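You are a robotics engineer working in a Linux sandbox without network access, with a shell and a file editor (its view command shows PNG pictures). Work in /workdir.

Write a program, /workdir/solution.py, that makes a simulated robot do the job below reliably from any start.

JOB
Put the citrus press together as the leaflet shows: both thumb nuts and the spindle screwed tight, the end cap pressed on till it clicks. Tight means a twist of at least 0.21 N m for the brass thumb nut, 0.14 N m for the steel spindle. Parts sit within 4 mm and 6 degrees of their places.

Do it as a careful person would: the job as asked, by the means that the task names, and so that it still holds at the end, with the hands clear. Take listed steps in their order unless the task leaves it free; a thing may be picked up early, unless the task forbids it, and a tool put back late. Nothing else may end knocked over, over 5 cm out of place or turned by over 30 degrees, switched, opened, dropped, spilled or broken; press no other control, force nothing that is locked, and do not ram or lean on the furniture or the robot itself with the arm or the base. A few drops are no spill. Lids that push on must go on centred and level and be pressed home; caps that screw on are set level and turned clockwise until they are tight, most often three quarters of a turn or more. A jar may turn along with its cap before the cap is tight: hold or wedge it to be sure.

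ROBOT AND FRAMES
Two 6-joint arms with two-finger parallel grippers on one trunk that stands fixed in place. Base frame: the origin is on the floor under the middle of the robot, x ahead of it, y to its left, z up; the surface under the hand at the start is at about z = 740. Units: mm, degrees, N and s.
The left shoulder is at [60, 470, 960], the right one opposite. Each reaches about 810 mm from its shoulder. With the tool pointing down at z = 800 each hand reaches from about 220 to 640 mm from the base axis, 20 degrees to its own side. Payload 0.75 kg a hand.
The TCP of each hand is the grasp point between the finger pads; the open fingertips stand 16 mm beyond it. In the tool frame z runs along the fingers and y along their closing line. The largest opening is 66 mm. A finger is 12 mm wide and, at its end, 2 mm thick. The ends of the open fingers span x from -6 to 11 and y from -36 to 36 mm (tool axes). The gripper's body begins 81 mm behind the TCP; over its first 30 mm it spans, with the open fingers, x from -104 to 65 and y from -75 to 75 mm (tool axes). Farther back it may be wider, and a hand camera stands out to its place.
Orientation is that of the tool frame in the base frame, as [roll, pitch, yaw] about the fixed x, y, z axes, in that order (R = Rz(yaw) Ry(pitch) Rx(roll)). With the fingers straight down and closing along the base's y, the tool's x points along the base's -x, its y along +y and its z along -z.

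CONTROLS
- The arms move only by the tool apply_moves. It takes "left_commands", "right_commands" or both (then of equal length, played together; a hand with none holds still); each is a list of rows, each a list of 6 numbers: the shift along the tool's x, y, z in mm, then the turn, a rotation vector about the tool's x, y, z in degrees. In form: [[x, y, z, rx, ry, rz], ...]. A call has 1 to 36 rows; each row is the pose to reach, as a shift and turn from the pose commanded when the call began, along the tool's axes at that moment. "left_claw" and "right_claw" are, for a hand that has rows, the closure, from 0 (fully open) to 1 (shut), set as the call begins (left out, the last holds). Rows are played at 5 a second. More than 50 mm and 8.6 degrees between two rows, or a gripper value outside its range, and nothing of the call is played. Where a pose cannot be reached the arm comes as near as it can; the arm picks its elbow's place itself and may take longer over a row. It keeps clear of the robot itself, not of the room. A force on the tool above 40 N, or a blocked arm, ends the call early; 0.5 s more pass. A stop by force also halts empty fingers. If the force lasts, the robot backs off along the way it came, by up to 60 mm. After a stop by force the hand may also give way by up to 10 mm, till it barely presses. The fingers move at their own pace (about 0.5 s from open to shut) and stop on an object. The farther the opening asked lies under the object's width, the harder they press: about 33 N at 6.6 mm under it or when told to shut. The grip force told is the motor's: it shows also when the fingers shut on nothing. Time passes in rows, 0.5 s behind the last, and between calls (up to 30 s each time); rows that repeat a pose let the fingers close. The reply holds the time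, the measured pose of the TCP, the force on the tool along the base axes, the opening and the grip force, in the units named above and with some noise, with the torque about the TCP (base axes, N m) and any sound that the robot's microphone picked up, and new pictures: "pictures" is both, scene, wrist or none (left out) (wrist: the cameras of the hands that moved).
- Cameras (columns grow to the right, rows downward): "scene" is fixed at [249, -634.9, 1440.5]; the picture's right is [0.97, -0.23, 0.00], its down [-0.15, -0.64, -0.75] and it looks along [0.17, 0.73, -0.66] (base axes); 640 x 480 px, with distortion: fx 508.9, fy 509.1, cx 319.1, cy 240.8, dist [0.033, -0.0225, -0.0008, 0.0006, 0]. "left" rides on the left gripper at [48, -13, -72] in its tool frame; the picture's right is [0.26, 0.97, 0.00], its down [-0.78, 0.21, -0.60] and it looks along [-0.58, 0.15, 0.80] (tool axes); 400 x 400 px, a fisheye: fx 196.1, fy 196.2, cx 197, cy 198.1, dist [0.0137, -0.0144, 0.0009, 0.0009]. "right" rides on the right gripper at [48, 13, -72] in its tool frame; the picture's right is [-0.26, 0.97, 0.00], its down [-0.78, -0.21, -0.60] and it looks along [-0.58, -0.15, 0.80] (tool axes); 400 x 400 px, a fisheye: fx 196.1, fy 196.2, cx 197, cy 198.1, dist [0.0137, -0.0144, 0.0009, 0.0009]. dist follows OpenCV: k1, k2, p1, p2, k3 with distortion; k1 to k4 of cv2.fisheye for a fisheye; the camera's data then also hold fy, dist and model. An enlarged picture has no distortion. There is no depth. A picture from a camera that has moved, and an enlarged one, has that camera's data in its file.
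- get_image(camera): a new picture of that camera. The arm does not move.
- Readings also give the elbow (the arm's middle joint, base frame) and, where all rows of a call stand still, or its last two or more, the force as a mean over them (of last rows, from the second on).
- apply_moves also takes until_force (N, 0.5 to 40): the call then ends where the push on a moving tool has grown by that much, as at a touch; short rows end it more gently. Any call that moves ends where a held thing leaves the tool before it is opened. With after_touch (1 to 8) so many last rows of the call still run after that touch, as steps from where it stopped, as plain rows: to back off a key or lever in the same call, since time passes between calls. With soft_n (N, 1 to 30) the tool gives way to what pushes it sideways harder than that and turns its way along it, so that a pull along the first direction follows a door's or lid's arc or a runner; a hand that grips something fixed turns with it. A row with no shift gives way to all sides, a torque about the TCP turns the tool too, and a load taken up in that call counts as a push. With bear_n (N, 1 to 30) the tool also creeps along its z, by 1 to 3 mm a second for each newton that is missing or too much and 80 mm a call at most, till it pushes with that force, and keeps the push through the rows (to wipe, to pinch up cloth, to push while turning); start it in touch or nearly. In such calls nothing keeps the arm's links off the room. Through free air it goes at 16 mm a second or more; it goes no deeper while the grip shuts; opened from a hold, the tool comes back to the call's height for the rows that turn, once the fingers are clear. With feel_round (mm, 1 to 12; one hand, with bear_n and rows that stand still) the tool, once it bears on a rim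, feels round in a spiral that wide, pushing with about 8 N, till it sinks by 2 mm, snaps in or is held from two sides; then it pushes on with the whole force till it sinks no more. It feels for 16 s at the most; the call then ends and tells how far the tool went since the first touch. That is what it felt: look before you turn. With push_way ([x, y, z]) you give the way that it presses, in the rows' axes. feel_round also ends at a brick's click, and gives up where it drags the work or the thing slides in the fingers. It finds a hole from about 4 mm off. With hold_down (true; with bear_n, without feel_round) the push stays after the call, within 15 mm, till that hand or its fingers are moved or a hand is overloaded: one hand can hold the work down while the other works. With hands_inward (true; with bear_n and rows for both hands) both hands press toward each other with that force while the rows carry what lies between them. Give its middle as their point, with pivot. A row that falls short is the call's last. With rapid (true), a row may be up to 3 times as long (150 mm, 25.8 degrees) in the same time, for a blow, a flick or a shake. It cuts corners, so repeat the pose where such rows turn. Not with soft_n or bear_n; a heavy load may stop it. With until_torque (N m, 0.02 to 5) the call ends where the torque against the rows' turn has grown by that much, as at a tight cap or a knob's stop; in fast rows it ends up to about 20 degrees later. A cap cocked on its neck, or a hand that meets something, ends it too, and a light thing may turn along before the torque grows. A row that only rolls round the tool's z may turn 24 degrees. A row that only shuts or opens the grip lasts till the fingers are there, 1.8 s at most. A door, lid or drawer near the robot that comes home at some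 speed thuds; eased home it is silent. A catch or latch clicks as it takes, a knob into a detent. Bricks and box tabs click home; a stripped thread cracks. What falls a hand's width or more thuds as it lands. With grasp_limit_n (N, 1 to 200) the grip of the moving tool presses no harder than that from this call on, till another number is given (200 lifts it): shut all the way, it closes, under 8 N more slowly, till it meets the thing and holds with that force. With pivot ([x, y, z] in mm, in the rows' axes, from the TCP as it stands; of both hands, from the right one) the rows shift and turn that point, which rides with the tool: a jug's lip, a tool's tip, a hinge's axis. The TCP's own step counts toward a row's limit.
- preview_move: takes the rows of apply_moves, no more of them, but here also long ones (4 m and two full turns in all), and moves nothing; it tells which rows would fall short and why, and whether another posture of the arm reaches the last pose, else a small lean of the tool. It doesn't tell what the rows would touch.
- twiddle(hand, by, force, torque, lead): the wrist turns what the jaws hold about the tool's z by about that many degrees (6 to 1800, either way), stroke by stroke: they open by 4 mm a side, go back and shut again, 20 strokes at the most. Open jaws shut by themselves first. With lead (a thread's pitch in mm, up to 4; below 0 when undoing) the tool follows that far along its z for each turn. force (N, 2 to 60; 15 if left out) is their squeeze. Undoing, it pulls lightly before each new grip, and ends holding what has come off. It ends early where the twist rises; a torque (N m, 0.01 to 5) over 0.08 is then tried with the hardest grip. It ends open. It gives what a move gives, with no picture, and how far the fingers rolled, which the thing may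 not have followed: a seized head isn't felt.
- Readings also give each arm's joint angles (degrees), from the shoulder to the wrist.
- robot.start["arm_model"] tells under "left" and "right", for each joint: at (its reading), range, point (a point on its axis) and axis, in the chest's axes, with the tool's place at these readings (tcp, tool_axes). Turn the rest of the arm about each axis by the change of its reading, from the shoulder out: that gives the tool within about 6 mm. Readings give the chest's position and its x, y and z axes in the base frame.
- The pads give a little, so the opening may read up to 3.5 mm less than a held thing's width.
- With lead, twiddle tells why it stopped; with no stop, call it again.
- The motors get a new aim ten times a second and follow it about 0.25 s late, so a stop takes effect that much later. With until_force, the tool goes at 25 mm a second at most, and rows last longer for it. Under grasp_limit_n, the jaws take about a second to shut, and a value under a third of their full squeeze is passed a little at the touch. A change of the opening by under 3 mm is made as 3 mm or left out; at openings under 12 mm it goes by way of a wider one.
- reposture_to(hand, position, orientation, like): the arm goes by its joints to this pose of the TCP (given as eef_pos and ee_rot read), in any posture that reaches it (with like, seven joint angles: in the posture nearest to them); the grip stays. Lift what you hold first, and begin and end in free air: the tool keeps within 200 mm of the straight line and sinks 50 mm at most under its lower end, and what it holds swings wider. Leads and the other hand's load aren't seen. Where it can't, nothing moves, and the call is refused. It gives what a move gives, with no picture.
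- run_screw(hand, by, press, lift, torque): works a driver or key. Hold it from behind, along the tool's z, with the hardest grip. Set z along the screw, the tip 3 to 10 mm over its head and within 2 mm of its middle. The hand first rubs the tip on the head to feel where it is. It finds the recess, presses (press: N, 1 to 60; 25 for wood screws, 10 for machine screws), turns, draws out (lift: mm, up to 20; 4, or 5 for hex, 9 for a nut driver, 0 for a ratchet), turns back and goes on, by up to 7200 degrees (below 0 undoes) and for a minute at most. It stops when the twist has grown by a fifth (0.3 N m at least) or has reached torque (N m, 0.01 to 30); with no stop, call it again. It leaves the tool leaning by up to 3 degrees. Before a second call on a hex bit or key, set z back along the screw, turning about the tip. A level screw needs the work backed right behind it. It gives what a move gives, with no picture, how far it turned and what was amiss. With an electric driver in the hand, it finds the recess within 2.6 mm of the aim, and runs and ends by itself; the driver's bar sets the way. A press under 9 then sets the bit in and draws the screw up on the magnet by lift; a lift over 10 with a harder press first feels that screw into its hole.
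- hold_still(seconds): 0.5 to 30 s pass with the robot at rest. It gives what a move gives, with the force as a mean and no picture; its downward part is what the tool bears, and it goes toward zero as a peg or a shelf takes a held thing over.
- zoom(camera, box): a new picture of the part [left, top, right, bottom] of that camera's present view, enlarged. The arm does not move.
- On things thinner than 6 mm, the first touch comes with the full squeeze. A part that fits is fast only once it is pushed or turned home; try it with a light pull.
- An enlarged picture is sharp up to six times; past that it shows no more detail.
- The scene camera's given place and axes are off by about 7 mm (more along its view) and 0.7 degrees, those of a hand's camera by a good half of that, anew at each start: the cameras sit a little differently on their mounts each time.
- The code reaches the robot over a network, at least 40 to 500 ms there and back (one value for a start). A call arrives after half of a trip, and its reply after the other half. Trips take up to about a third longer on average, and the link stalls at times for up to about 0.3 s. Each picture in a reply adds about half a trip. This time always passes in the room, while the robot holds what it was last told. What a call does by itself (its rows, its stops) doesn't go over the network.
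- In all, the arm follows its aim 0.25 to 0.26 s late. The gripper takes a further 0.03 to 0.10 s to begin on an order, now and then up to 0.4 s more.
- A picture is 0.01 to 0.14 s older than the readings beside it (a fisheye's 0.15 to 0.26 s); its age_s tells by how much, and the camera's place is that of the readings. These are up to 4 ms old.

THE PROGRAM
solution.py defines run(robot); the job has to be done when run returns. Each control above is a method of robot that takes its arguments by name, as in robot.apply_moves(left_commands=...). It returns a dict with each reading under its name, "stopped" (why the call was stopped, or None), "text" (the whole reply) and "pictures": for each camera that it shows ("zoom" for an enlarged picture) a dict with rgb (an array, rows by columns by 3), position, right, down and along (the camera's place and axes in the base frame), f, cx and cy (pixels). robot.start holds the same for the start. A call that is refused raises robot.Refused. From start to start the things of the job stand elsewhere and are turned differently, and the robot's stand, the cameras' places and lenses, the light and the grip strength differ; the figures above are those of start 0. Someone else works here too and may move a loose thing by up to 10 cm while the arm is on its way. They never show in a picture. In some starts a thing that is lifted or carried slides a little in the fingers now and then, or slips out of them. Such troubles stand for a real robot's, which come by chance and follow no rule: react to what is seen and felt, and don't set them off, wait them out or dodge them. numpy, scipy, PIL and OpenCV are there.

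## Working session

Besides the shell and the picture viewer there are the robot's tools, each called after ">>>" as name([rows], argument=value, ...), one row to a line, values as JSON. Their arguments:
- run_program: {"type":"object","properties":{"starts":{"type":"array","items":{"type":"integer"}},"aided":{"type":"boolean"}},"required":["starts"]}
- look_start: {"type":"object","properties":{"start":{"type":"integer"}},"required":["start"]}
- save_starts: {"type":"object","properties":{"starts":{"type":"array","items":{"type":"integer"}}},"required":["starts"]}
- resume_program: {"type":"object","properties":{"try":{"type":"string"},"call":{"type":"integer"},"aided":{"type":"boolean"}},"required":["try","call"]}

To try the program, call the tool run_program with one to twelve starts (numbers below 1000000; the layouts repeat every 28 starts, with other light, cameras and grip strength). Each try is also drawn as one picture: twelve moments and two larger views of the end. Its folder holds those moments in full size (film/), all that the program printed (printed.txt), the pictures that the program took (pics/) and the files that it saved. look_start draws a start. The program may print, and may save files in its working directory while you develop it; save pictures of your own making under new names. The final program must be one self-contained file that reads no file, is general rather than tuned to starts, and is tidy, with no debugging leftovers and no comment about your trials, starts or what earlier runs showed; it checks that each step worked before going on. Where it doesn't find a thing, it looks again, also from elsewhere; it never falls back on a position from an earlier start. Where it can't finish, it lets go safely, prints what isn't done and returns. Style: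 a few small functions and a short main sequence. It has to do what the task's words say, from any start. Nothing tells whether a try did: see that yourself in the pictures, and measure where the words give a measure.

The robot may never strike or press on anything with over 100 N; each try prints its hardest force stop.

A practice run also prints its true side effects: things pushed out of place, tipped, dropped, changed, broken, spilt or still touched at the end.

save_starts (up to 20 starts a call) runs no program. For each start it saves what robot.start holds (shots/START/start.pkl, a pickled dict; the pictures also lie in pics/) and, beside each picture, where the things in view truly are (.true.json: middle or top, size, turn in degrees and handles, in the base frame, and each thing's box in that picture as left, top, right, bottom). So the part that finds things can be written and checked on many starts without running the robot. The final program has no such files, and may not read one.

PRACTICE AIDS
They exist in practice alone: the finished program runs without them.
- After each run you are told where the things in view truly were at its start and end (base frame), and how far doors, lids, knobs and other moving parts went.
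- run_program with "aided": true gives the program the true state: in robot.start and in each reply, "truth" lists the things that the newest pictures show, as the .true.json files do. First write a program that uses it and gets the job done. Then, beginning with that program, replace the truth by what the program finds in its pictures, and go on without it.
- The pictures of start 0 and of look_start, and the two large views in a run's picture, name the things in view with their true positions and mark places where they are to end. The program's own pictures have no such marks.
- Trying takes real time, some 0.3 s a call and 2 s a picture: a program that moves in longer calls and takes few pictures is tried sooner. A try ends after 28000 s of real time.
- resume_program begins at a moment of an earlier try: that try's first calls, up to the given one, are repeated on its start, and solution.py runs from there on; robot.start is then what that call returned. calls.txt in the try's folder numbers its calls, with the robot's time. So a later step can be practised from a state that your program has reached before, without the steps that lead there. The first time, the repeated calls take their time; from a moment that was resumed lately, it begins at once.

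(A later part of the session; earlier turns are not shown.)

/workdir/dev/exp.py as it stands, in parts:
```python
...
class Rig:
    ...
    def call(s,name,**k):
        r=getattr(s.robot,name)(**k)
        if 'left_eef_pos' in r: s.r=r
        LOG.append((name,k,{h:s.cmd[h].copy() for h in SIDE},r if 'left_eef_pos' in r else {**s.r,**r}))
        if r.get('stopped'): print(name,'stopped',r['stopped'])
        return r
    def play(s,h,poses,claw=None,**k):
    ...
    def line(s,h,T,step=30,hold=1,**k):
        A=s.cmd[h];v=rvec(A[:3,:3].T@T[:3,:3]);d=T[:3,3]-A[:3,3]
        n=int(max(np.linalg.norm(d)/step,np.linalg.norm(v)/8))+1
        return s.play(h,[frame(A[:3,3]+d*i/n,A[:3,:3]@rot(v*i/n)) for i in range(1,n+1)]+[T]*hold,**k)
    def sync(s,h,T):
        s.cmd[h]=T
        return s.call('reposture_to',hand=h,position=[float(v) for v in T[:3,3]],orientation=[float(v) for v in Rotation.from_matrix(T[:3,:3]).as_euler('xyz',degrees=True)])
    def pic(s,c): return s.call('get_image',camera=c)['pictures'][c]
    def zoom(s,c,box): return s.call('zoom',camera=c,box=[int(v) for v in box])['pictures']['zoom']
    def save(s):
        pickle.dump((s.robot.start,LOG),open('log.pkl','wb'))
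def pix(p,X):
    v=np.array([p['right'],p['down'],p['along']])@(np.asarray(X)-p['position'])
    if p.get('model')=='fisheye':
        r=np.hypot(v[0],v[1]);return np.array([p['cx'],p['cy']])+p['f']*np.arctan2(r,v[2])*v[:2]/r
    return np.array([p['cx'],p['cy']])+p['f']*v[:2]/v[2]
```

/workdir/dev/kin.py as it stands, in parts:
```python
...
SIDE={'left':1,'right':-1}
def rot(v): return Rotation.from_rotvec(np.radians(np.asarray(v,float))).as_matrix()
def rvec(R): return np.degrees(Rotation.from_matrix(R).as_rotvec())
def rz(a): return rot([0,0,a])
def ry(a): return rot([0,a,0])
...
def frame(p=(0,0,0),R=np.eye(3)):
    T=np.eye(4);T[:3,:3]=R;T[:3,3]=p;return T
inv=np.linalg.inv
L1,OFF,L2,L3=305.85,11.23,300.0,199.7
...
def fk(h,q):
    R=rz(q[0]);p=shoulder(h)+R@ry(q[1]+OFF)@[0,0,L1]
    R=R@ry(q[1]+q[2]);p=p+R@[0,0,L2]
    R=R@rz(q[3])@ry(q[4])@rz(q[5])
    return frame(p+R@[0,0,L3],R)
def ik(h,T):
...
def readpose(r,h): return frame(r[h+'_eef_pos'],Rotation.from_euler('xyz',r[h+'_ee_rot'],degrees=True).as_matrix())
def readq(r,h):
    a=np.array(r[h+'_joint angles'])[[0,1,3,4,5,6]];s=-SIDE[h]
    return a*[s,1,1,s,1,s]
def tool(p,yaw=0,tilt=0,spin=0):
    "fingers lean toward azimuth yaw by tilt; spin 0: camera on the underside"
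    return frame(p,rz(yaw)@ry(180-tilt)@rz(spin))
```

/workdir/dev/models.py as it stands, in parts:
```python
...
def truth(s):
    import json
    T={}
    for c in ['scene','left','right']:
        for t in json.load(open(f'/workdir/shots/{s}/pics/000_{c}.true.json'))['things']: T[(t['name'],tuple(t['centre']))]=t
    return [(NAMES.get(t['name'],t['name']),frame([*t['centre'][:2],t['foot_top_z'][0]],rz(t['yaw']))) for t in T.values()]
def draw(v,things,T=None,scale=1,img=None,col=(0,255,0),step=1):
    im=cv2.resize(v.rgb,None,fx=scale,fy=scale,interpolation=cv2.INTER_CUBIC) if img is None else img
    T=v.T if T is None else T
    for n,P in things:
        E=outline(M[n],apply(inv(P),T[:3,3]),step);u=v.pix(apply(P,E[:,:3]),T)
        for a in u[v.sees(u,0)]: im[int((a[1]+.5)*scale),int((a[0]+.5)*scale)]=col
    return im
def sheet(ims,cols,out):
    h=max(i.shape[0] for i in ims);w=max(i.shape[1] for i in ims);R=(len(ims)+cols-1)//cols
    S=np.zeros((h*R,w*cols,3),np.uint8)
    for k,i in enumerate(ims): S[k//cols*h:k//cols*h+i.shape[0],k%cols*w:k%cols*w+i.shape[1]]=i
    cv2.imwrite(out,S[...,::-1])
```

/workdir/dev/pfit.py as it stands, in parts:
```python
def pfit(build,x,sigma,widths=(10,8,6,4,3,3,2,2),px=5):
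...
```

```bash
cd /workdir; cat > dev/t5.py <<'E'
exec(open(f'/workdir/dev/kin.py').read())
from scipy.optimize import least_squares
np.set_printoptions(precision=2,suppress=True,linewidth=200)
def grav(h,q):
    "rough gravity torque per joint (N m)"
    def U(q):
        R=ry(q[1]+OFF);z1=(R@[0,0,L1])[2];R=ry(q[1]+q[2]);z2=(R@[0,0,L2])[2];R=R@rz(q[3])@ry(q[4]);R2=R@rz(q[5])
        return 9.81e-3*(0.8*z1*.65+0.75*(z1+z2*.6)+1.0*(z1+z2+(R2@[-5,0,70])[2]))
    return np.array([-(U(q+.01*e)-U(q))/np.radians(.01) for e in np.eye(6)])
for S in (0,1):
  D=pickle.load(open(f'/workdir/v/poses{S}.pkl','rb'))
  for h in SIDE:
    d=[a for a in D if a['h']==h and a['good']>.55]
    for a in d: a['g']=grav(h,a['q']);a['L']=np.linalg.cholesky(inv(inv(a['H'])+np.diag([.3]*3+[.05]*3)**2)).T;a['m']=inv(a['read'])@a['camr']
    def tw(x): return frame(x[:3],rot(x[3:6]))
    def A(a,x): return fk(h,a['q']+x[6:12])@a['m']@tw(x)
    def B(a,x): return fk(h,a['q']+x[6:12]+x[12:18]*a['g'])@a['m']@tw(x)
    def C(a,x): return fk(h,a['q']+x[6:12]+x[12:18]*a['g']+x[18:24]*np.tanh(a['g']/.02))@a['m']@tw(x)
    def E(a,x):
        return frame(a['read'][:3,3]+rz(a['q'][0])@x[12:15],fk(h,a['q']+x[6:12])[:3,:3])@a['m']@tw(x)
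    def F(a,x): return fk(h,a['q']+x[6:12]+x[12:18]*a['g']+x[18:24]*np.sign(ik(h,a['cmd'])-a['q']))@a['m']@tw(x)
    for name,f,n in(('off',A,12),('flex',B,18),('lash',C,24),('dir',F,24),('rotTCP',E,15)):
        def err(a,x):
            T=inv(a['cam'])@f(a,x);return np.r_[T[:3,3],rvec(T[:3,:3])]
        r=least_squares(lambda x:np.concatenate([a['L']@err(a,x) for a in d]+[x/np.r_[[3]*3,[.5]*3,[3]*(n-6)]]),np.zeros(n),loss='soft_l1')
        e=np.array([err(a,r.x) for a in d])
        print(S,h,name,len(d),round(r.cost),'med',np.median(abs(e),0),'| cam',r.x[:6],'off',r.x[6:12],r.x[12:18],r.x[18:])
E
python3 dev/t5.py
```

```text
0 left off 35 280 med [1.08 1.39 0.86 0.13 0.14 0.1 ] | cam [-0.36  1.14 -3.23 -0.03  0.07 -0.12] off [ 1.28  0.55 -0.7  -2.79  1.54 -1.16] [] []
0 left flex 35 217 med [1.04 1.2  0.67 0.16 0.1  0.1 ] | cam [-0.37  1.39 -4.01 -0.    0.07 -0.09] off [ 1.29  1.34 -0.95 -2.81  1.54 -1.15] [-0.   -0.08  0.03 -0.91 -0.16 -2.44] []
0 left lash 35 216 med [1.04 1.18 0.66 0.15 0.11 0.1 ] | cam [-0.38  1.39 -4.03  0.01  0.08 -0.08] off [ 1.29  0.67 -0.48 -2.81  1.53 -1.15] [-0.   -0.08  0.03 -0.84 -0.05 -0.29] [ 0.    0.67 -0.48 -0.02 -0.03 -0.07]
0 left dir 35 209 med [1.17 1.19 0.56 0.14 0.12 0.07] | cam [-0.34  1.47 -4.08 -0.01  0.06 -0.08] off [ 1.28  1.42 -1.07 -2.79  1.53 -1.17] [ 0.   -0.08  0.07 -0.84 -0.19 -2.54] [-0.01  0.14  0.04  0.02  0.01  0.01]
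0 left rotTCP 35 393 med [1.69 1.76 0.75 0.16 0.12 0.09] | cam [ 0.25 -2.6   1.   -0.01 -0.02 -0.01] off [ 1.36  0.02  0.02 -2.94  1.43 -1.13] [-0.99  0.97  5.08] []
0 right off 18 86 med [1.19 1.15 0.72 0.26 0.21 0.19] | cam [-0.06 -0.37 -2.76 -0.06  0.16  0.09] off [-1.19  0.31 -0.76  2.13  1.68 -0.78] [] []
0 right flex 18 83 med [1.16 1.23 0.84 0.23 0.21 0.19] | cam [ 0.01 -0.45 -2.41 -0.07  0.15  0.09] off [-1.2   0.44 -0.88  2.15  1.68 -0.79] [ 0.   -0.02  0.03 -0.09  0.3   1.98] []
0 right lash 18 82 med [1.19 1.2  0.88 0.23 0.22 0.18] | cam [ 0.   -0.43 -2.41 -0.02  0.15  0.09] off [-1.21  0.2  -0.44  2.16  1.66 -0.81] [ 0.   -0.02  0.03  0.16  0.24  0.68] [-0.    0.2  -0.44 -0.08 -0.01  0.02]
0 right dir 18 81 med [1.19 1.09 0.85 0.22 0.2  0.19] | cam [ 0.02 -0.44 -2.28 -0.06  0.17  0.1 ] off [-1.22  0.2  -0.8   2.17  1.68 -0.82] [-0.   -0.02  0.01 -0.11  0.4   1.5 ] [ 0.02 -0.2   0.03  0.01  0.01 -0.02]
0 right rotTCP 18 138 med [1.86 1.73 0.96 0.22 0.14 0.18] | cam [-0.8   0.27 -2.68 -0.02  0.09  0.03] off [-1.17 -0.08 -0.08  2.28  1.51 -0.87] [-2.03 -3.36  0.61] []
1 left off 36 246 med [1.11 1.26 0.87 0.16 0.13 0.11] | cam [-0.37 -0.86  1.72  0.09  0.12  0.16] off [-1.83  0.7  -0.65  4.95  0.34 -0.43] [] []
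1 left flex 36 225 med [1.25 1.03 0.69 0.19 0.13 0.11] | cam [-0.4  -0.82  1.6   0.11  0.12  0.15] off [-1.81  1.09 -0.45  4.92  0.36 -0.38] [-0.   -0.05 -0.07 -0.24 -0.07  1.96] []
1 left lash 36 224 med [1.23 1.01 0.65 0.2  0.13 0.11] | cam [-0.4  -0.85  1.63  0.1   0.12  0.15] off [-1.81  0.54 -0.23  4.92  0.37 -0.39] [-0.   -0.05 -0.06 -0.14 -0.16 -0.36] [-0.    0.54 -0.23 -0.02  0.02  0.08]
1 left dir 36 220 med [1.1  1.05 0.63 0.21 0.11 0.11] | cam [-0.36 -0.83  1.49  0.1   0.12  0.14] off [-1.81  0.56 -0.51  4.94  0.36 -0.38] [ 0.   -0.05 -0.05 -0.12 -0.14  1.82] [-0.03 -0.56  0.    0.03  0.01 -0.01]
1 left rotTCP 36 662 med [2.22 2.35 1.39 0.12 0.12 0.11] | cam [-1.16 -0.96  2.54  0.07  0.19  0.02] off [-1.75  0.14  0.14  5.11  0.23 -0.3 ] [ 2.76  1.65 -0.03] []
1 right off 19 83 med [1.31 1.2  0.83 0.29 0.17 0.07] | cam [ 0.95  2.37 -6.   -0.32 -0.22 -0.15] off [ 1.3   0.39  0.15 -4.09 -0.46  0.68] [] []
1 right flex 19 79 med [0.96 1.15 1.03 0.25 0.14 0.08] | cam [ 1.05  2.49 -6.29 -0.32 -0.22 -0.16] off [ 1.29  0.72 -0.   -4.07 -0.42  0.67] [-0.   -0.04  0.02 -0.25  0.09  0.97] []
1 right lash 19 74 med [1.11 1.09 1.01 0.24 0.14 0.11] | cam [ 1.09  2.45 -6.28 -0.35 -0.21 -0.15] off [ 1.34  0.39 -0.04 -4.12 -0.38  0.73] [ 0.   -0.05  0.04 -0.14 -0.46  0.3 ] [ 0.    0.39 -0.04 -0.01  0.13  0.02]
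1 right dir 19 77 med [1.24 1.07 0.85 0.25 0.15 0.1 ] | cam [ 0.94  2.59 -6.5  -0.33 -0.22 -0.15] off [ 1.27  0.74 -0.08 -4.05 -0.45  0.66] [ 0.   -0.04  0.05 -0.3  -0.06  1.05] [-0.03  0.01  0.01 -0.02 -0.03  0.02]
1 right rotTCP 19 176 med [1.77 3.28 1.5  0.22 0.19 0.17] | cam [ 2.5   2.37 -6.71 -0.41 -0.3  -0.19] off [ 2.14  0.23  0.23 -4.35 -0.2   1.57] [ 2.5  -2.23 -2.11] []
```

```bash
cd /workdir
cat > dev/e3.py <<'E'
def run(robot):
    g=Rig(robot)
    try:
        for h,T in (('left',tool([350,250,1000],-30,10,20)),('right',tool([450,-200,880],30,30,0))):
            g.sync(h,T);q0=ik(h,T);g.call('hold_still',seconds=1)
            seq=np.r_[np.arange(0,1.5,.1),np.arange(1.5,-1.5,-.1),np.arange(-1.5,.6,.1)]
            for a in seq: g.play(h,[fk(h,q0+a)])
            g.call('hold_still',seconds=3)
            rng=np.random.default_rng(1)
            for k in range(20):
                g.play(h,[fk(h,q0+rng.normal(size=6)*1.5)]*2)
                g.call('hold_still',seconds=.5)
    finally: g.save()
E
cat dev/kin.py dev/exp.py dev/e3.py > solution.py
cat > dev/plot.py <<'E'
import numpy as np,cv2
def plot(series,size=(400,300),title=''):
    im=np.full((size[1],size[0],3),255,np.uint8)
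    X=np.concatenate([s[0] for s in series]);Y=np.concatenate([s[1] for s in series])
    x0,x1,y0,y1=X.min(),X.max()+1e-9,Y.min(),Y.max()+1e-9
    f=lambda x,y:(int(40+(x-x0)/(x1-x0)*(size[0]-50)),int(size[1]-20-(y-y0)/(y1-y0)*(size[1]-40)))
    cv2.line(im,f(x0,0),f(x1,0),(200,200,200))
    for s,c in zip(series,[(255,0,0),(0,0,255),(0,150,0),(200,120,0),(150,0,150),(0,0,0)]):
        P=[f(x,y) for x,y in zip(s[0],s[1])]
        for p in P: cv2.circle(im,p,2,c,-1)
        if len(s)==2: cv2.polylines(im,[np.array(P)],False,c)
    for t,p in((f'{y0:.2f}',(0,size[1]-22)),(f'{y1:.2f}',(0,25)),(f'{x0:.1f}',(35,size[1]-5)),(f'{x1:.1f}',(size[0]-40,size[1]-5)),(title,(100,12))): cv2.putText(im,t,p,0,.4,(0,0,0))
    return im
E
```

```text
(no output)
```

>>> run_program(starts=[0,2], aided=true)

```text
start 0: the program crashed; ended at 67 s after 80 calls; force stops 0; side effects: none; picture: runs/006_start0/film.png
truly, at the start (base frame, mm): press base middle [474.0, 55.0, 857.0], turned 87.0 degrees; black drip dish middle [666.0, 386.0, 747.0], turned -69.0 degrees; juice beaker middle [646.0, 293.0, 770.0], turned -106.0 degrees; wide red bracket middle [471.0, 260.0, 744.0], turned 88.0 degrees; juice cone middle [591.0, 131.0, 754.0], turned 58.0 degrees; brass pip sieve middle [345.0, -97.0, 748.0], turned 73.0 degrees; ribbed reamer middle [305.0, -258.0, 757.0], turned -51.0 degrees; black sleeve middle [286.0, -197.0, 782.0], turned 165.0 degrees; return spring middle [327.0, -161.0, 767.0], turned 99.0 degrees; black sleeve middle [606.0, 44.0, 782.0], turned 102.0 degrees; return spring middle [315.0, -34.0, 767.0], turned 42.0 degrees; domed press plate middle [386.0, 337.0, 751.0], turned -90.0 degrees; narrow red bridge middle [313.0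, 379.0, 747.0], turned 101.0 degrees; black handwheel middle [346.0, 37.0, 746.0], turned -61.0 degrees; brass thumb nut middle [621.0, 106.0, 747.0], turned 21.0 degrees; brass thumb nut middle [376.0, 173.0, 747.0], turned -86.0 degrees
truly, at the end (base frame, mm): press base middle [474.0, 55.0, 857.0], turned 87.0 degrees; black drip dish middle [666.0, 386.0, 747.0], turned -69.0 degrees; juice beaker middle [646.0, 293.0, 770.0], turned -106.0 degrees; wide red bracket middle [471.0, 260.0, 744.0], turned 88.0 degrees; juice cone middle [591.0, 131.0, 754.0], turned 58.0 degrees; brass pip sieve middle [345.0, -97.0, 748.0], turned 73.0 degrees; ribbed reamer middle [305.0, -258.0, 757.0], turned -51.0 degrees; black sleeve middle [286.0, -197.0, 782.0], turned 165.0 degrees; return spring middle [327.0, -161.0, 767.0], turned 99.0 degrees; black sleeve middle [606.0, 44.0, 782.0], turned 102.0 degrees; return spring middle [315.0, -34.0, 767.0], turned 42.0 degrees; domed press plate middle [386.0, 337.0, 751.0], turned -90.0 degrees; narrow red bridge middle [313.0, 379.0, 747.0], turned 101.0 degrees; black handwheel middle [346.0, 37.0, 746.0], turned -61.0 degrees; brass thumb nut middle [621.0, 106.0, 747.0], turned 21.0 degrees; brass thumb nut middle [376.0, 173.0, 747.0], turned -86.0 degrees
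Traceback (most recent call last):
  File "solution.py", line 88, in run
    g.play(h,[fk(h,q0+rng.normal(size=6)*1.5)]*2)
    ~~~~~~^^^^^^^^^^^^^^^^^^^^^^^^^^^^^^^^^^^^^^^
  File "solution.py", line 52, in play
    r=s.call('apply_moves',**{h+'_commands':rows},**k)
  File "solution.py", line 41, in call
    r=getattr(s.robot,name)(**k)
Refused: row 1 steps farther than a row can; nothing moved

start 2: the program crashed; ended at 69 s after 80 calls; force stops 0; side effects: none; picture: runs/006_start2/film.png
truly, at the start (base frame, mm): press base middle [533.0, 0.0, 857.0], turned -169.0 degrees; black drip dish middle [728.0, 284.0, 747.0], turned 173.0 degrees; juice beaker middle [652.0, 179.0, 770.0], turned -5.0 degrees; wide red bracket middle [493.0, 217.0, 744.0], turned -80.0 degrees; juice cone middle [376.0, -14.0, 754.0], turned -81.0 degrees; brass pip sieve middle [325.0, -184.0, 748.0], turned 62.0 degrees; ribbed reamer middle [352.0, -364.0, 757.0], turned 63.0 degrees; black sleeve middle [629.0, -230.0, 782.0], turned 5.0 degrees; return spring middle [286.0, -314.0, 767.0], turned -70.0 degrees; black sleeve middle [336.0, -268.0, 782.0], turned -72.0 degrees; return spring middle [391.0, -172.0, 767.0], turned 2.0 degrees; domed press plate middle [388.0, 186.0, 751.0], turned -83.0 degrees; narrow red bridge middle [289.0, 225.0, 747.0], turned -70.0 degrees; black handwheel middle [430.0, -116.0, 746.0], turned 169.0 degrees; brass thumb nut middle [294.0, 7.0, 747.0], turned 26.0 degrees; brass thumb nut middle [287.0, -84.0, 747.0], turned -54.0 degrees
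truly, at the end (base frame, mm): press base middle [533.0, 0.0, 857.0], turned -169.0 degrees; black drip dish middle [728.0, 284.0, 747.0], turned 173.0 degrees; juice beaker middle [652.0, 179.0, 770.0], turned -5.0 degrees; wide red bracket middle [493.0, 217.0, 744.0], turned -80.0 degrees; juice cone middle [376.0, -14.0, 754.0], turned -81.0 degrees; brass pip sieve middle [325.0, -184.0, 748.0], turned 62.0 degrees; ribbed reamer middle [352.0, -364.0, 757.0], turned 63.0 degrees; black sleeve middle [629.0, -230.0, 782.0], turned 5.0 degrees; return spring middle [286.0, -314.0, 767.0], turned -70.0 degrees; black sleeve middle [336.0, -268.0, 782.0], turned -72.0 degrees; return spring middle [391.0, -172.0, 767.0], turned 2.0 degrees; domed press plate middle [388.0, 186.0, 751.0], turned -83.0 degrees; narrow red bridge middle [289.0, 225.0, 747.0], turned -70.0 degrees; black handwheel middle [430.0, -116.0, 746.0], turned 169.0 degrees; brass thumb nut middle [294.0, 7.0, 747.0], turned 26.0 degrees; brass thumb nut middle [287.0, -84.0, 747.0], turned -54.0 degrees
Traceback (most recent call last):
  File "solution.py", line 88, in run
    g.play(h,[fk(h,q0+rng.normal(size=6)*1.5)]*2)
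    ~~~~~~^^^^^^^^^^^^^^^^^^^^^^^^^^^^^^^^^^^^^^^
  File "solution.py", line 52, in play
    r=s.call('apply_moves',**{h+'_commands':rows},**k)
  File "solution.py", line 41, in call
    r=getattr(s.robot,name)(**k)
Refused: row 1 steps farther than a row can; nothing moved
```

```bash
cd /workdir; cat > dev/t6.py <<'E'
for f in 'kin vis models plot'.split(): exec(open(f'/workdir/dev/{f}.py').read())
ims=[]
for S in(0,2):
  st,LOG=pickle.load(open(f'/workdir/runs/006_start{S}/log.pkl','rb'))
  for h in SIDE:
    L=[(ik(h,c[h]),ik(h,readpose(r,h))) for n,k,c,r in LOG if n=='apply_moves' and h+'_commands' in k]
    C=np.array([a for a,b in L]);Q=np.array([b for a,b in L]);n=66
    for j in range(6):
        ims.append(plot([(C[:n,j]-C[0,j],Q[:n,j]-C[:n,j]),((C[n+1:,j]-Q[n:-1,j]).clip(-2,2),Q[n+1:,j]-C[n+1:,j],'.')],(266,250),f'{S} {h} j{j}'))
sheet(ims,6,'/workdir/v/a.png')
E
python3 dev/t6.py
```

```text
Traceback (most recent call last):
  File "/workdir/dev/t6.py", line 9, in <module>
    ims.append(plot([(C[:n,j]-C[0,j],Q[:n,j]-C[:n,j]),((C[n+1:,j]-Q[n:-1,j]).clip(-2,2),Q[n+1:,j]-C[n+1:,j],'.')],(266,250),f'{S} {h} j{j}'))
                      ~^^^^^^
IndexError: too many indices for array: array is 1-dimensional, but 2 were indexed
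```

View /workdir/v/a.png

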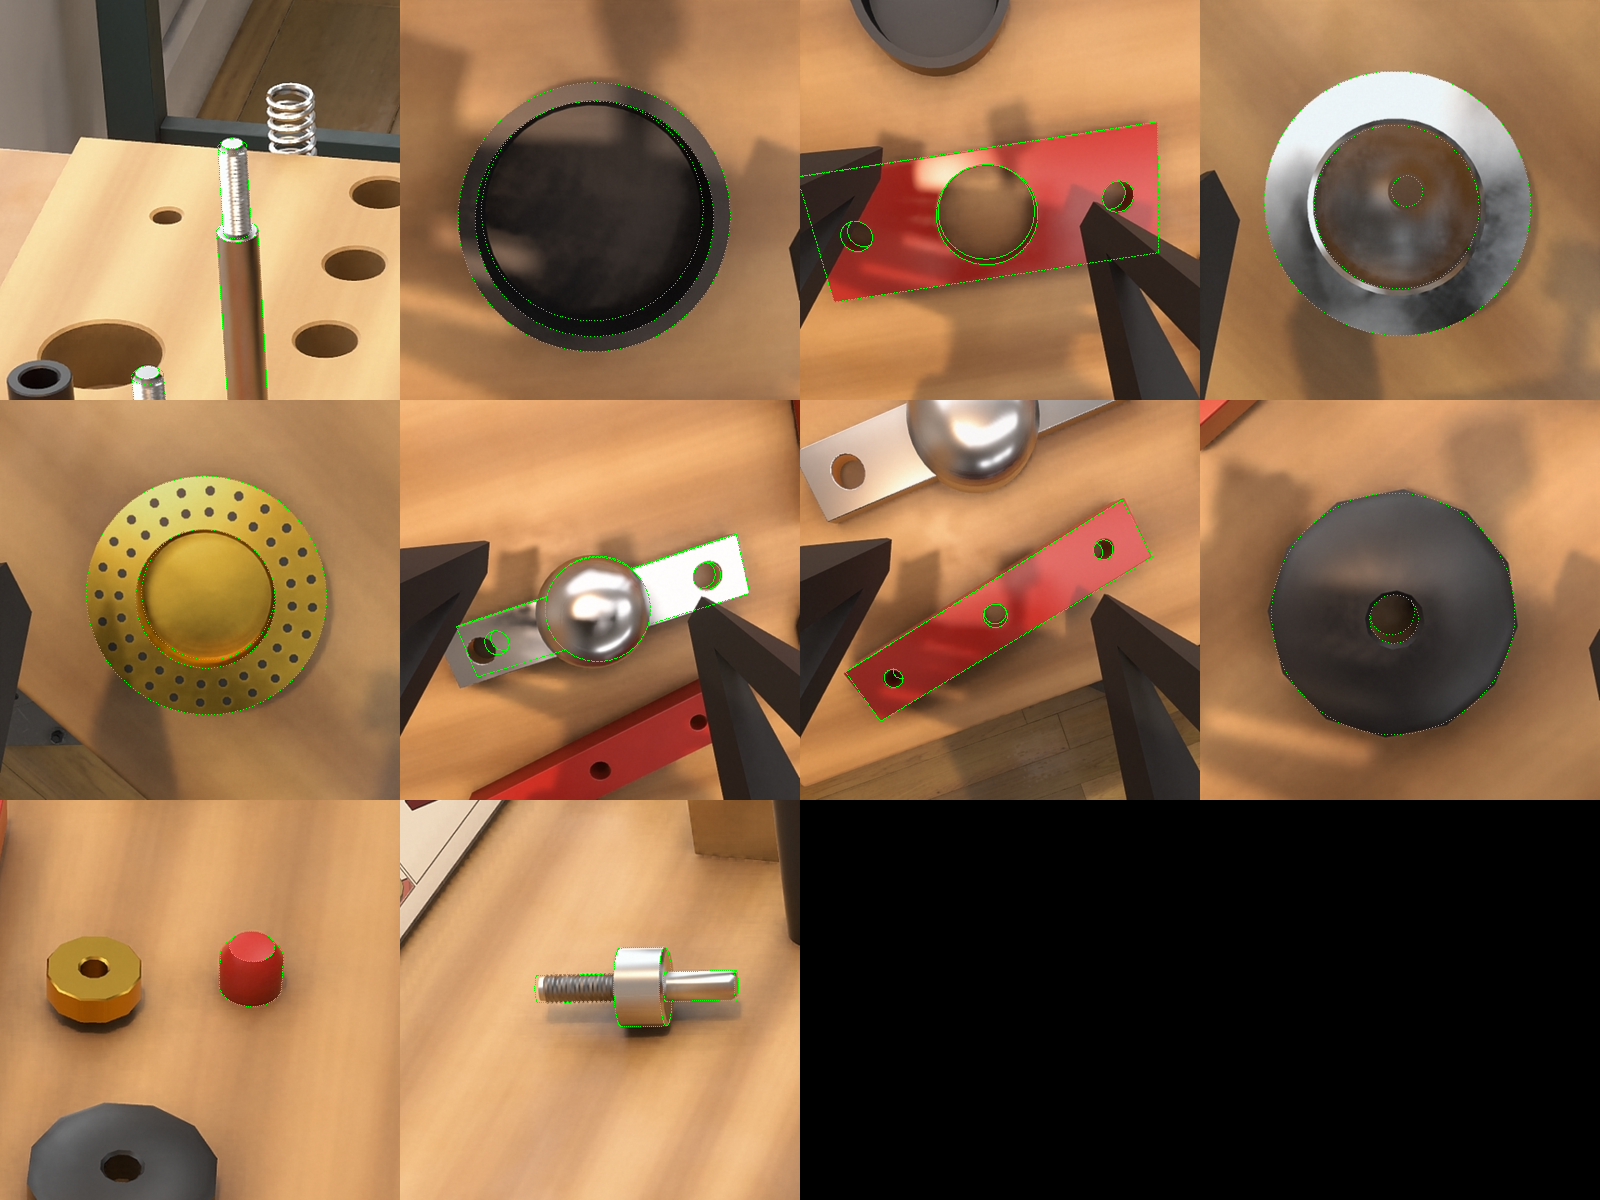

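```bash
cd /workdir; sed -i "s/for h in SIDE:/for h in ['left']:/; s/(266,250)/(400,300)/; s/sheet(ims,6/sheet(ims,4/" dev/t6.py; python3 dev/t6.py
```

```text
(no output)
```

View /workdir/v/a.png

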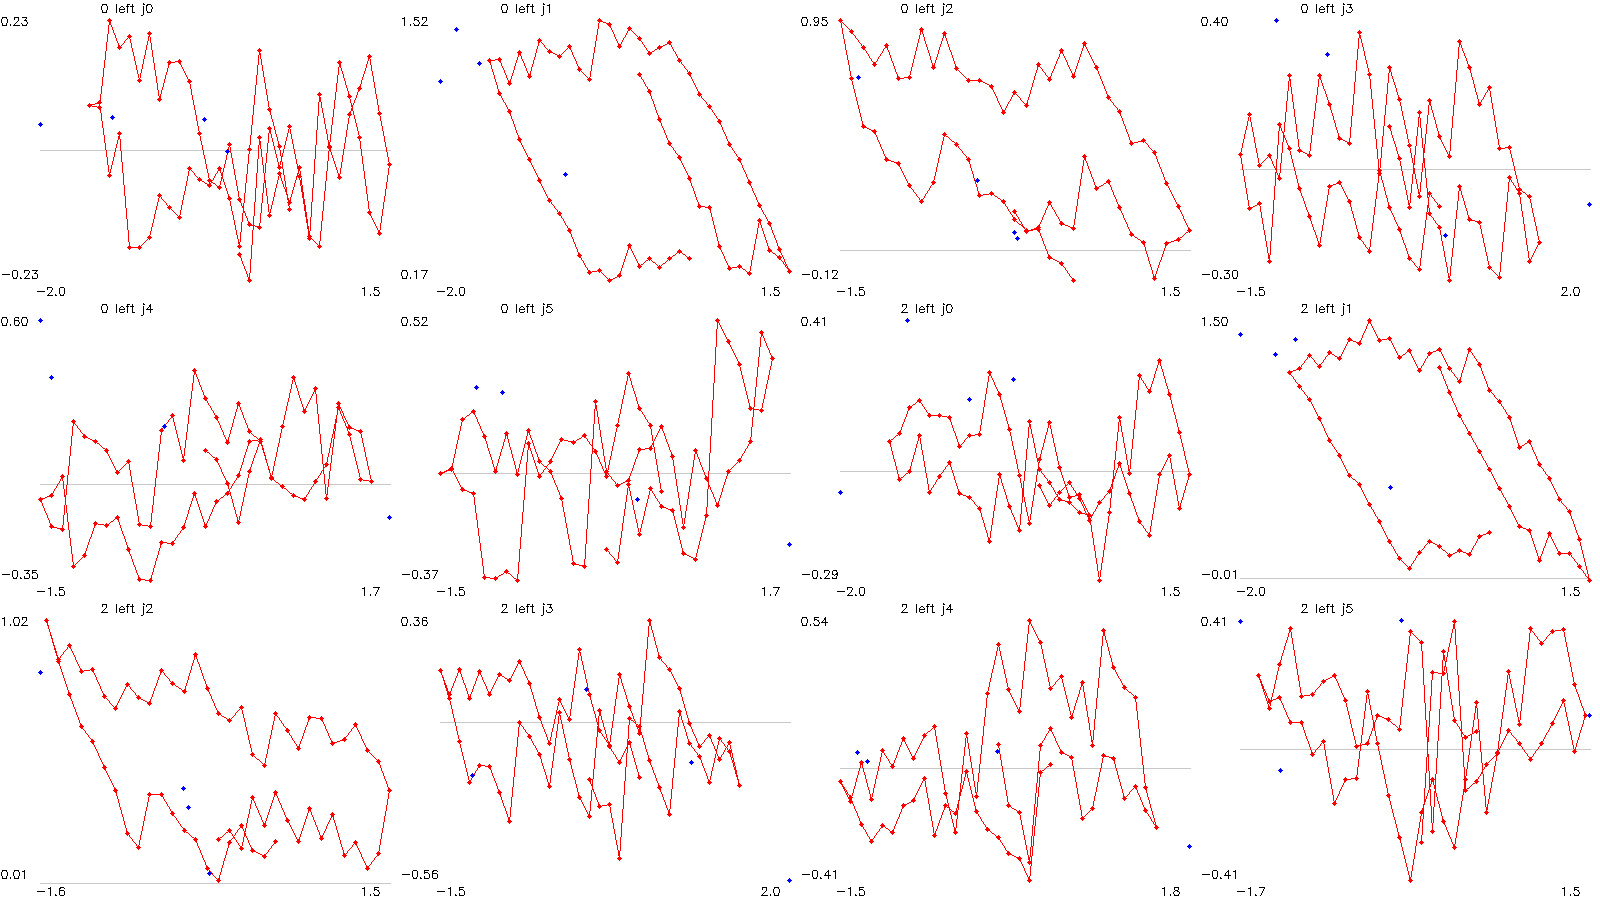

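```bash
cd /workdir; cat > dev/t7.py <<'E'
for f in 'kin vis models plot'.split(): exec(open(f'/workdir/dev/{f}.py').read())
np.set_printoptions(precision=2,suppress=True,linewidth=200)
st,LOG=pickle.load(open(f'/workdir/runs/006_start0/log.pkl','rb'));h='left'
q0=ik(h,LOG[0][2][h])
for n,k,c,r in LOG[:50]+LOG[66:]:
    T=readpose(r,h);print(n[:4],r['time_s'],round((ik(h,c[h])-q0)[0],2),ik(h,T)-q0,(readq(r,h)-q0).round(1),T[:3,3]-c[h][:3,3],r['left_ft_force'])
E
python3 dev/t7.py
```

```text
repo 1.4 0.0 [-0.34  1.28  0.1   0.17  0.14 -0.63] [-0.4  1.3  0.1  0.2  0.3 -0.6] [-1.1 -1.2 -8.8] [4.0, -2.8, -0.4]
hold 3.0 0.0 [-0.18  1.25  0.14  0.11  0.12 -0.25] [-0.2  1.2  0.1  0.2  0.2 -0.2] [-0.7 -0.4 -8.8] [2.2, -2.8, 0.8]
appl 3.8 -0.0 [-0.19  1.23  0.16  0.12  0.12 -0.26] [-0.2  1.2  0.2  0.2  0.2 -0.2] [-0.8 -0.4 -8.8] [2.9, -2.6, -0.2]
appl 4.5 0.1 [-0.13  1.25  0.18  0.13  0.19 -0.21] [-0.2  1.2  0.2  0.1  0.2 -0.1] [-0.8  -1.11 -7.75] [1.4, -1.2, -0.8]
appl 5.3 0.2 [0.22 1.2  0.29 0.1  0.2  0.16] [0.1 1.2 0.3 0.1 0.3 0.2] [ 0.   -0.23 -6.9 ] [2.5, -1.5, 0.7]
appl 6.1 0.3 [0.18 1.18 0.5  0.45 0.16 0.09] [0.1 1.2 0.5 0.5 0.3 0.1] [-0.09 -0.25 -6.55] [1.7, -0.9, -0.7]
appl 6.9 0.4 [0.36 1.2  0.51 0.28 0.45 0.35] [0.3 1.1 0.6 0.3 0.5 0.4] [-0.57 -0.37 -5.72] [1.1, -0.6, 0.0]
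appl 7.6 0.5 [0.41 1.2  0.59 0.34 0.67 0.39] [0.4 1.1 0.6 0.3 0.7 0.4] [-1.15 -0.49 -4.99] [1.3, -0.8, -0.7]
appl 8.4 0.6 [0.57 1.15 0.99 0.3  0.62 0.47] [0.5 1.1 1.  0.3 0.7 0.5] [-2.02  0.09 -5.66] [1.2, -1.1, 0.6]
appl 9.2 0.7 [0.55 1.25 0.95 0.65 0.69 0.42] [0.5 1.1 1.  0.6 0.7 0.5] [-1.39 -0.34 -4.84] [1.4, -2.2, 0.5]
appl 9.9 0.8 [0.63 1.15 1.09 0.66 0.76 0.51] [0.5 1.1 1.1 0.7 0.8 0.5] [-1.74 -0.57 -3.73] [-0.7, 0.4, -0.5]
appl 10.7 0.9 [0.91 1.13 1.08 0.76 0.85 0.76] [0.8 1.1 1.1 0.8 0.8 0.7] [-0.69 -0.   -2.42] [1.5, -0.7, 0.8]
appl 11.4 1.0 [1.16 1.24 1.07 0.74 1.01 1.52] [1.1 1.2 1.1 0.8 1.1 1.5] [-0.14  0.27 -1.92] [-1.2, 1.1, 0.2]
appl 12.2 1.1 [1.2  1.31 1.13 0.81 1.17 1.55] [1.2 1.3 1.1 0.8 1.3 1.6] [-0.48 -0.07 -1.53] [-1.2, 0.3, -0.2]
appl 12.9 1.2 [1.22 1.68 1.08 1.18 1.48 1.57] [1.2 1.6 1.1 1.2 1.5 1.6] [-0.11  0.19 -2.44] [-1.2, 1.3, 0.0]
appl 13.7 1.3 [1.19 1.63 1.33 1.23 1.48 1.52] [1.2 1.6 1.3 1.2 1.6 1.6] [-1.03 -0.34 -2.25] [0.2, -0.9, 2.2]
appl 14.5 1.4 [1.25 1.69 1.44 1.15 1.42 1.61] [1.2 1.6 1.5 1.2 1.4 1.6] [-1.15 -1.28 -2.08] [1.1, -0.1, 1.6]
appl 15.2 1.5 [1.48 1.72 1.58 1.3  1.51 1.89] [1.5 1.7 1.6 1.3 1.6 1.9] [-0.77 -0.43 -1.8 ] [-0.8, 0.8, 1.0]
appl 16.0 1.4 [1.47 1.73 1.58 1.33 1.59 1.88] [1.5 1.7 1.6 1.3 1.7 1.9] [-1.05  1.02 -3.08] [-0.6, -0.1, -0.4]
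appl 16.7 1.3 [1.47 1.77 1.58 1.24 1.51 1.41] [1.4 1.7 1.6 1.3 1.6 1.4] [-1.03  1.86 -4.45] [0.6, -0.2, 1.4]
appl 17.5 1.2 [1.31 1.76 1.61 1.26 1.49 1.24] [1.2 1.8 1.6 1.3 1.6 1.2] [-1.71  2.39 -5.74] [-1.0, 0.9, -0.8]
appl 18.4 1.1 [1.17 1.78 1.56 1.15 1.05 1.11] [1.1 1.8 1.5 1.2 1.2 1.1] [-1.08  1.53 -6.63] [0.3, -0.2, -0.5]
appl 19.2 1.0 [0.95 1.79 1.44 1.22 1.35 0.89] [0.9 1.8 1.5 1.2 1.3 0.9] [-2.14  2.17 -7.42] [-1.7, 0.8, -2.0]
appl 20.0 0.9 [0.91 1.77 1.48 1.08 1.17 0.88] [0.9 1.8 1.5 1.1 1.3 0.9] [-2.29  2.5  -8.62] [-0.4, -0.4, -0.3]
appl 20.7 0.8 [0.9  1.79 1.43 1.08 1.19 0.88] [0.9 1.7 1.5 1.  1.3 0.9] [-2.24  3.63 -9.73] [-0.5, 0.3, -1.0]
appl 21.5 0.7 [0.54 1.77 1.46 1.04 0.91 0.51] [0.5 1.7 1.4 1.1 1.  0.6] [ -2.99   2.46 -10.84] [1.1, -0.3, -0.6]
appl 22.2 0.6 [0.55 1.73 1.45 0.64 0.62 0.66] [0.5 1.7 1.4 0.6 0.7 0.7] [ -3.02   2.09 -11.76] [0.9, -2.1, -1.5]
appl 23.0 0.5 [0.54 1.74 1.22 0.59 0.65 0.66] [0.5 1.7 1.2 0.6 0.7 0.7] [ -2.35   2.51 -11.79] [-0.7, 0.1, -2.8]
appl 23.8 0.4 [0.37 1.71 1.22 0.58 0.59 0.48] [0.3 1.7 1.2 0.6 0.7 0.5] [ -2.87   2.73 -12.82] [1.1, 0.3, -1.7]
appl 24.5 0.3 [0.34 1.7  1.01 0.23 0.59 0.38] [0.3 1.7 1.  0.2 0.7 0.5] [ -2.89   2.25 -12.85] [0.7, 0.2, -1.6]
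appl 25.3 0.2 [0.06 1.57 0.97 0.26 0.35 0.17] [0.  1.6 1.  0.2 0.4 0.2] [ -3.1    1.57 -13.  ] [0.1, -1.5, -2.5]
appl 26.1 0.1 [-0.03  1.44  0.7   0.29  0.34  0.06] [0.  1.4 0.7 0.3 0.4 0.1] [ -2.4    1.59 -11.95] [0.7, -0.7, -2.1]
appl 26.9 -0.0 [-0.09  1.42  0.65  0.27  0.31  0.01] [-0.1  1.4  0.6  0.3  0.4  0.1] [ -2.4   2.3 -12.8] [0.8, -0.5, -1.8]
appl 27.6 -0.1 [-0.09  1.37  0.47 -0.11  0.32  0.14] [-0.1  1.3  0.5 -0.1  0.4  0.3] [ -2.49   2.01 -12.76] [0.9, -0.5, -1.4]
appl 28.4 -0.2 [-0.27  1.18  0.48  0.06 -0.11 -0.52] [-0.3  1.2  0.5  0.  -0.  -0.5] [ -1.77   1.92 -12.63] [1.4, -0.6, -1.0]
appl 29.2 -0.3 [-0.35  1.19  0.4   0.07 -0.05 -0.61] [-0.4  1.1  0.4  0.  -0.  -0.6] [ -1.95   2.63 -13.6 ] [1.7, -0.4, -1.8]
appl 29.9 -0.4 [-0.37  1.12  0.3  -0.33 -0.21 -0.49] [-0.4  1.1  0.3 -0.3 -0.1 -0.5] [ -2.02   2.13 -13.78] [1.2, 0.8, -1.7]
appl 30.7 -0.5 [-0.38  0.71  0.25 -0.42 -0.65 -0.5 ] [-0.4  0.7  0.3 -0.4 -0.6 -0.5] [ -0.98   2.13 -11.96] [1.6, -1.8, -0.1]
appl 31.4 -0.6 [-0.44  0.66  0.3  -0.43 -0.75 -0.56] [-0.5  0.6  0.3 -0.5 -0.6 -0.5] [ -1.14   2.93 -13.15] [1.3, -0.8, -1.8]
appl 32.2 -0.7 [-0.54  0.68  0.06 -0.45 -0.62 -0.55] [-0.6  0.6  0.1 -0.4 -0.6 -0.5] [ -0.99   3.12 -13.24] [1.6, 0.2, -1.0]
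appl 33.0 -0.8 [-0.71  0.53  0.11 -0.76 -0.76 -0.8 ] [-0.7  0.5  0.1 -0.8 -0.6 -0.7] [ -2.14   2.62 -13.84] [0.6, -1.0, -1.1]
appl 33.7 -0.9 [-0.69  0.45 -0.19 -0.85 -0.78 -0.76] [-0.7  0.5 -0.2 -0.8 -0.6 -0.7] [ -1.07   2.8  -12.95] [0.7, -0.2, -1.1]
appl 34.5 -1.0 [-0.87  0.41 -0.29 -0.75 -0.84 -0.99] [-0.9  0.4 -0.3 -0.8 -0.8 -0.9] [ -1.     2.89 -13.36] [0.1, -0.4, -1.4]
appl 35.2 -1.1 [-0.89  0.12 -0.26 -1.13 -0.93 -0.98] [-0.9  0.1 -0.3 -1.2 -0.9 -0.9] [ -1.83   3.08 -12.98] [2.2, -1.2, -1.0]
appl 36.0 -1.2 [-1.01  0.15 -0.43 -1.16 -0.97 -0.99] [-1.1  0.1 -0.4 -1.2 -0.9 -1. ] [ -1.54   2.96 -13.4 ] [-0.4, 0.7, -1.0]
appl 36.7 -1.3 [-1.07 -0.11 -0.46 -1.29 -1.46 -1.12] [-1.1 -0.1 -0.4 -1.2 -1.4 -1.1] [ -0.66   2.53 -12.53] [2.7, -1.3, -0.9]
appl 37.5 -1.4 [-1.32 -0.09 -0.5  -1.25 -1.55 -1.39] [-1.4 -0.1 -0.5 -1.3 -1.4 -1.3] [ -1.16   2.21 -13.77] [0.8, 0.0, -2.9]
appl 38.3 -1.5 [-1.42 -0.2  -0.55 -1.46 -1.55 -1.5 ] [-1.4 -0.3 -0.5 -1.5 -1.5 -1.4] [ -1.76   2.28 -14.11] [1.1, -0.3, -0.8]
appl 39.0 -1.4 [-1.31 -0.27 -0.69 -1.51 -1.44 -1.38] [-1.4 -0.3 -0.7 -1.5 -1.4 -1.3] [ -1.36   1.41 -11.57] [-0.4, 0.3, -1.7]
appl 39.8 -1.3 [-1.34 -0.26 -0.79 -1.39 -1.27 -1.36] [-1.4 -0.3 -0.8 -1.4 -1.2 -1.4] [-1.46  0.43 -9.83] [1.2, -0.6, -1.3]
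appl 53.1 0.4 [0.41 0.72 0.35 0.33 0.56 0.56] [0.3 0.7 0.3 0.4 0.7 0.5] [-0.17 -0.07 -1.82] [-0.6, 0.1, 0.3]
appl 53.8 0.5 [0.4  0.78 0.38 0.4  0.66 0.44] [0.4 0.7 0.4 0.4 0.7 0.5] [-0.45 -0.89 -1.19] [-0.1, -0.1, 1.1]
hold 57.4 0.5 [0.44 0.82 0.54 0.42 0.56 0.47] [0.4 0.8 0.6 0.4 0.6 0.5] [-0.55 -0.39 -2.29] [0.4, -0.1, 1.5]
appl 58.3 0.52 [ 0.47  1.61  0.55 -1.73  1.44  0.54] [ 0.4  1.5  0.6 -1.8  1.5  0.6] [-0.06  0.55 -2.72] [-1.6, 1.1, -0.4]
hold 59.4 0.52 [ 0.48  1.6   0.57 -1.73  1.44  0.55] [ 0.4  1.5  0.6 -1.8  1.5  0.6] [-0.06  0.65 -2.72] [-1.2, 0.3, 0.5]
appl 60.4 -0.81 [-0.75  1.59  0.62  0.35  0.43  0.73] [-0.8  1.6  0.6  0.4  0.5  0.7] [-0.99  0.9  -5.11] [1.1, -0.7, 0.2]
hold 61.4 -0.81 [-0.81  1.6   0.61  0.46  0.41  0.63] [-0.9  1.6  0.6  0.4  0.5  0.7] [-0.89  0.8  -5.11] [0.1, -0.2, 0.5]
appl 62.4 -1.1 [-1.05  1.22 -0.01  0.72  0.27 -0.15] [-1.1  1.2 -0.   0.7  0.3 -0.1] [ -2.5    1.75 -13.57] [0.9, -0.7, -1.7]
hold 63.4 -1.1 [-1.04  1.17 -0.02  0.7   0.23 -0.13] [-1.1  1.2 -0.   0.7  0.3 -0.1] [ -2.4    1.65 -13.17] [0.6, -0.9, -1.9]
appl 64.4 -1.17 [-1.17  0.91  0.06 -0.01  1.82  1.27] [-1.2  0.9 -0.   0.   1.9  1.3] [ 1.62  0.36 -8.26] [3.4, -3.1, -0.5]
hold 65.4 -1.17 [-1.2   0.88  0.09 -0.01  1.82  1.24] [-1.2  0.9  0.1  0.   1.9  1.3] [ 1.42  0.36 -8.26] [3.1, -2.8, 0.3]
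appl 66.4 -4.07 [-4.02 -1.64  0.03 -0.32  0.92  0.6 ] [-4.  -1.6 -0.  -0.4  1.   0.6] [-0.73  2.42 -9.61] [2.3, -1.9, -0.6]
hold 67.4 -4.07 [-4.03 -1.63 -0.02 -0.32  0.96  0.59] [-4.  -1.7 -0.  -0.4  1.   0.6] [-0.73  2.32 -9.41] [1.8, -1.5, 0.1]
```

```bash
cd /workdir
cat > dev/e4.py <<'E'
def run(robot):
    g=Rig(robot);h='left'
    def show(t): print(t,g.r[h+'_eef_pos'],g.r.get(h+'_mean force'),g.r[h+'_ft_torque'],g.r[h+'_finger_gap'],g.r[h+'_grasp_force'])
    try:
        for a in SIDE: g.sync(a,tool([300,400*SIDE[a],1060]))
        sc=robot.start['pictures']['scene'];c=np.array([430,420,1000.])
        d=c-sc['position'];d/=np.linalg.norm(d);az=np.degrees(np.arctan2(d[1],d[0]));el=np.degrees(np.arccos(-d[2]))
        u=pix(sc,c+[0,0,60])
        for k,R in enumerate((rz(az)@ry(-90+el+180-0)@rz(0),)):
            pass
        side=np.cross(d,[0,0,1]);side/=np.linalg.norm(side);dn=np.cross(d,side)
        if side[0]<0: side=-side
        up=-dn if dn[2]<0 else dn
        for R in (np.array([-up,np.cross(side,-up),side]).T,np.array([np.cross(up,side),up,side]).T,np.array([np.cross(-up,side),-up,side]).T):
            try: g.sync(h,frame(c+side*60,R))
            except robot.Refused as e: print(e);continue
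            g.call('hold_still',seconds=1);u=pix(sc,c);g.zoom('scene',[u[0]-120,u[1]-90,u[0]+120,u[1]+90])
        g.sync(h,tool([300,400,1060]))
        T=tool([447,181,850],-37,60)
        g.sync(h,T@frame([0,0,-90]));g.line(h,T,step=15);g.call('hold_still',seconds=1);show('at')
        g.play(h,[T]*5,claw=1);g.call('hold_still',seconds=1);show('grip');g.pic(h)
        for y in(10,20,30,40,50,60,70,80):
            g.line(h,frame([0,-y,0])@T,step=5);g.call('hold_still',seconds=.5);show(f'drag{y}')
        T=frame([0,-75,0])@T
        for z in(10,20,30,40,50,60):
            g.line(h,frame([0,0,z])@T,step=5);g.call('hold_still',seconds=.5);show(f'lift{z}')
        g.pic('scene')
        g.line(h,T,step=5);g.play(h,[T]*5,claw=0);g.line(h,T@frame([0,0,-90]))
    finally: g.save()
E
cat dev/kin.py dev/exp.py dev/e4.py > solution.py
```

```text
(no output)
```

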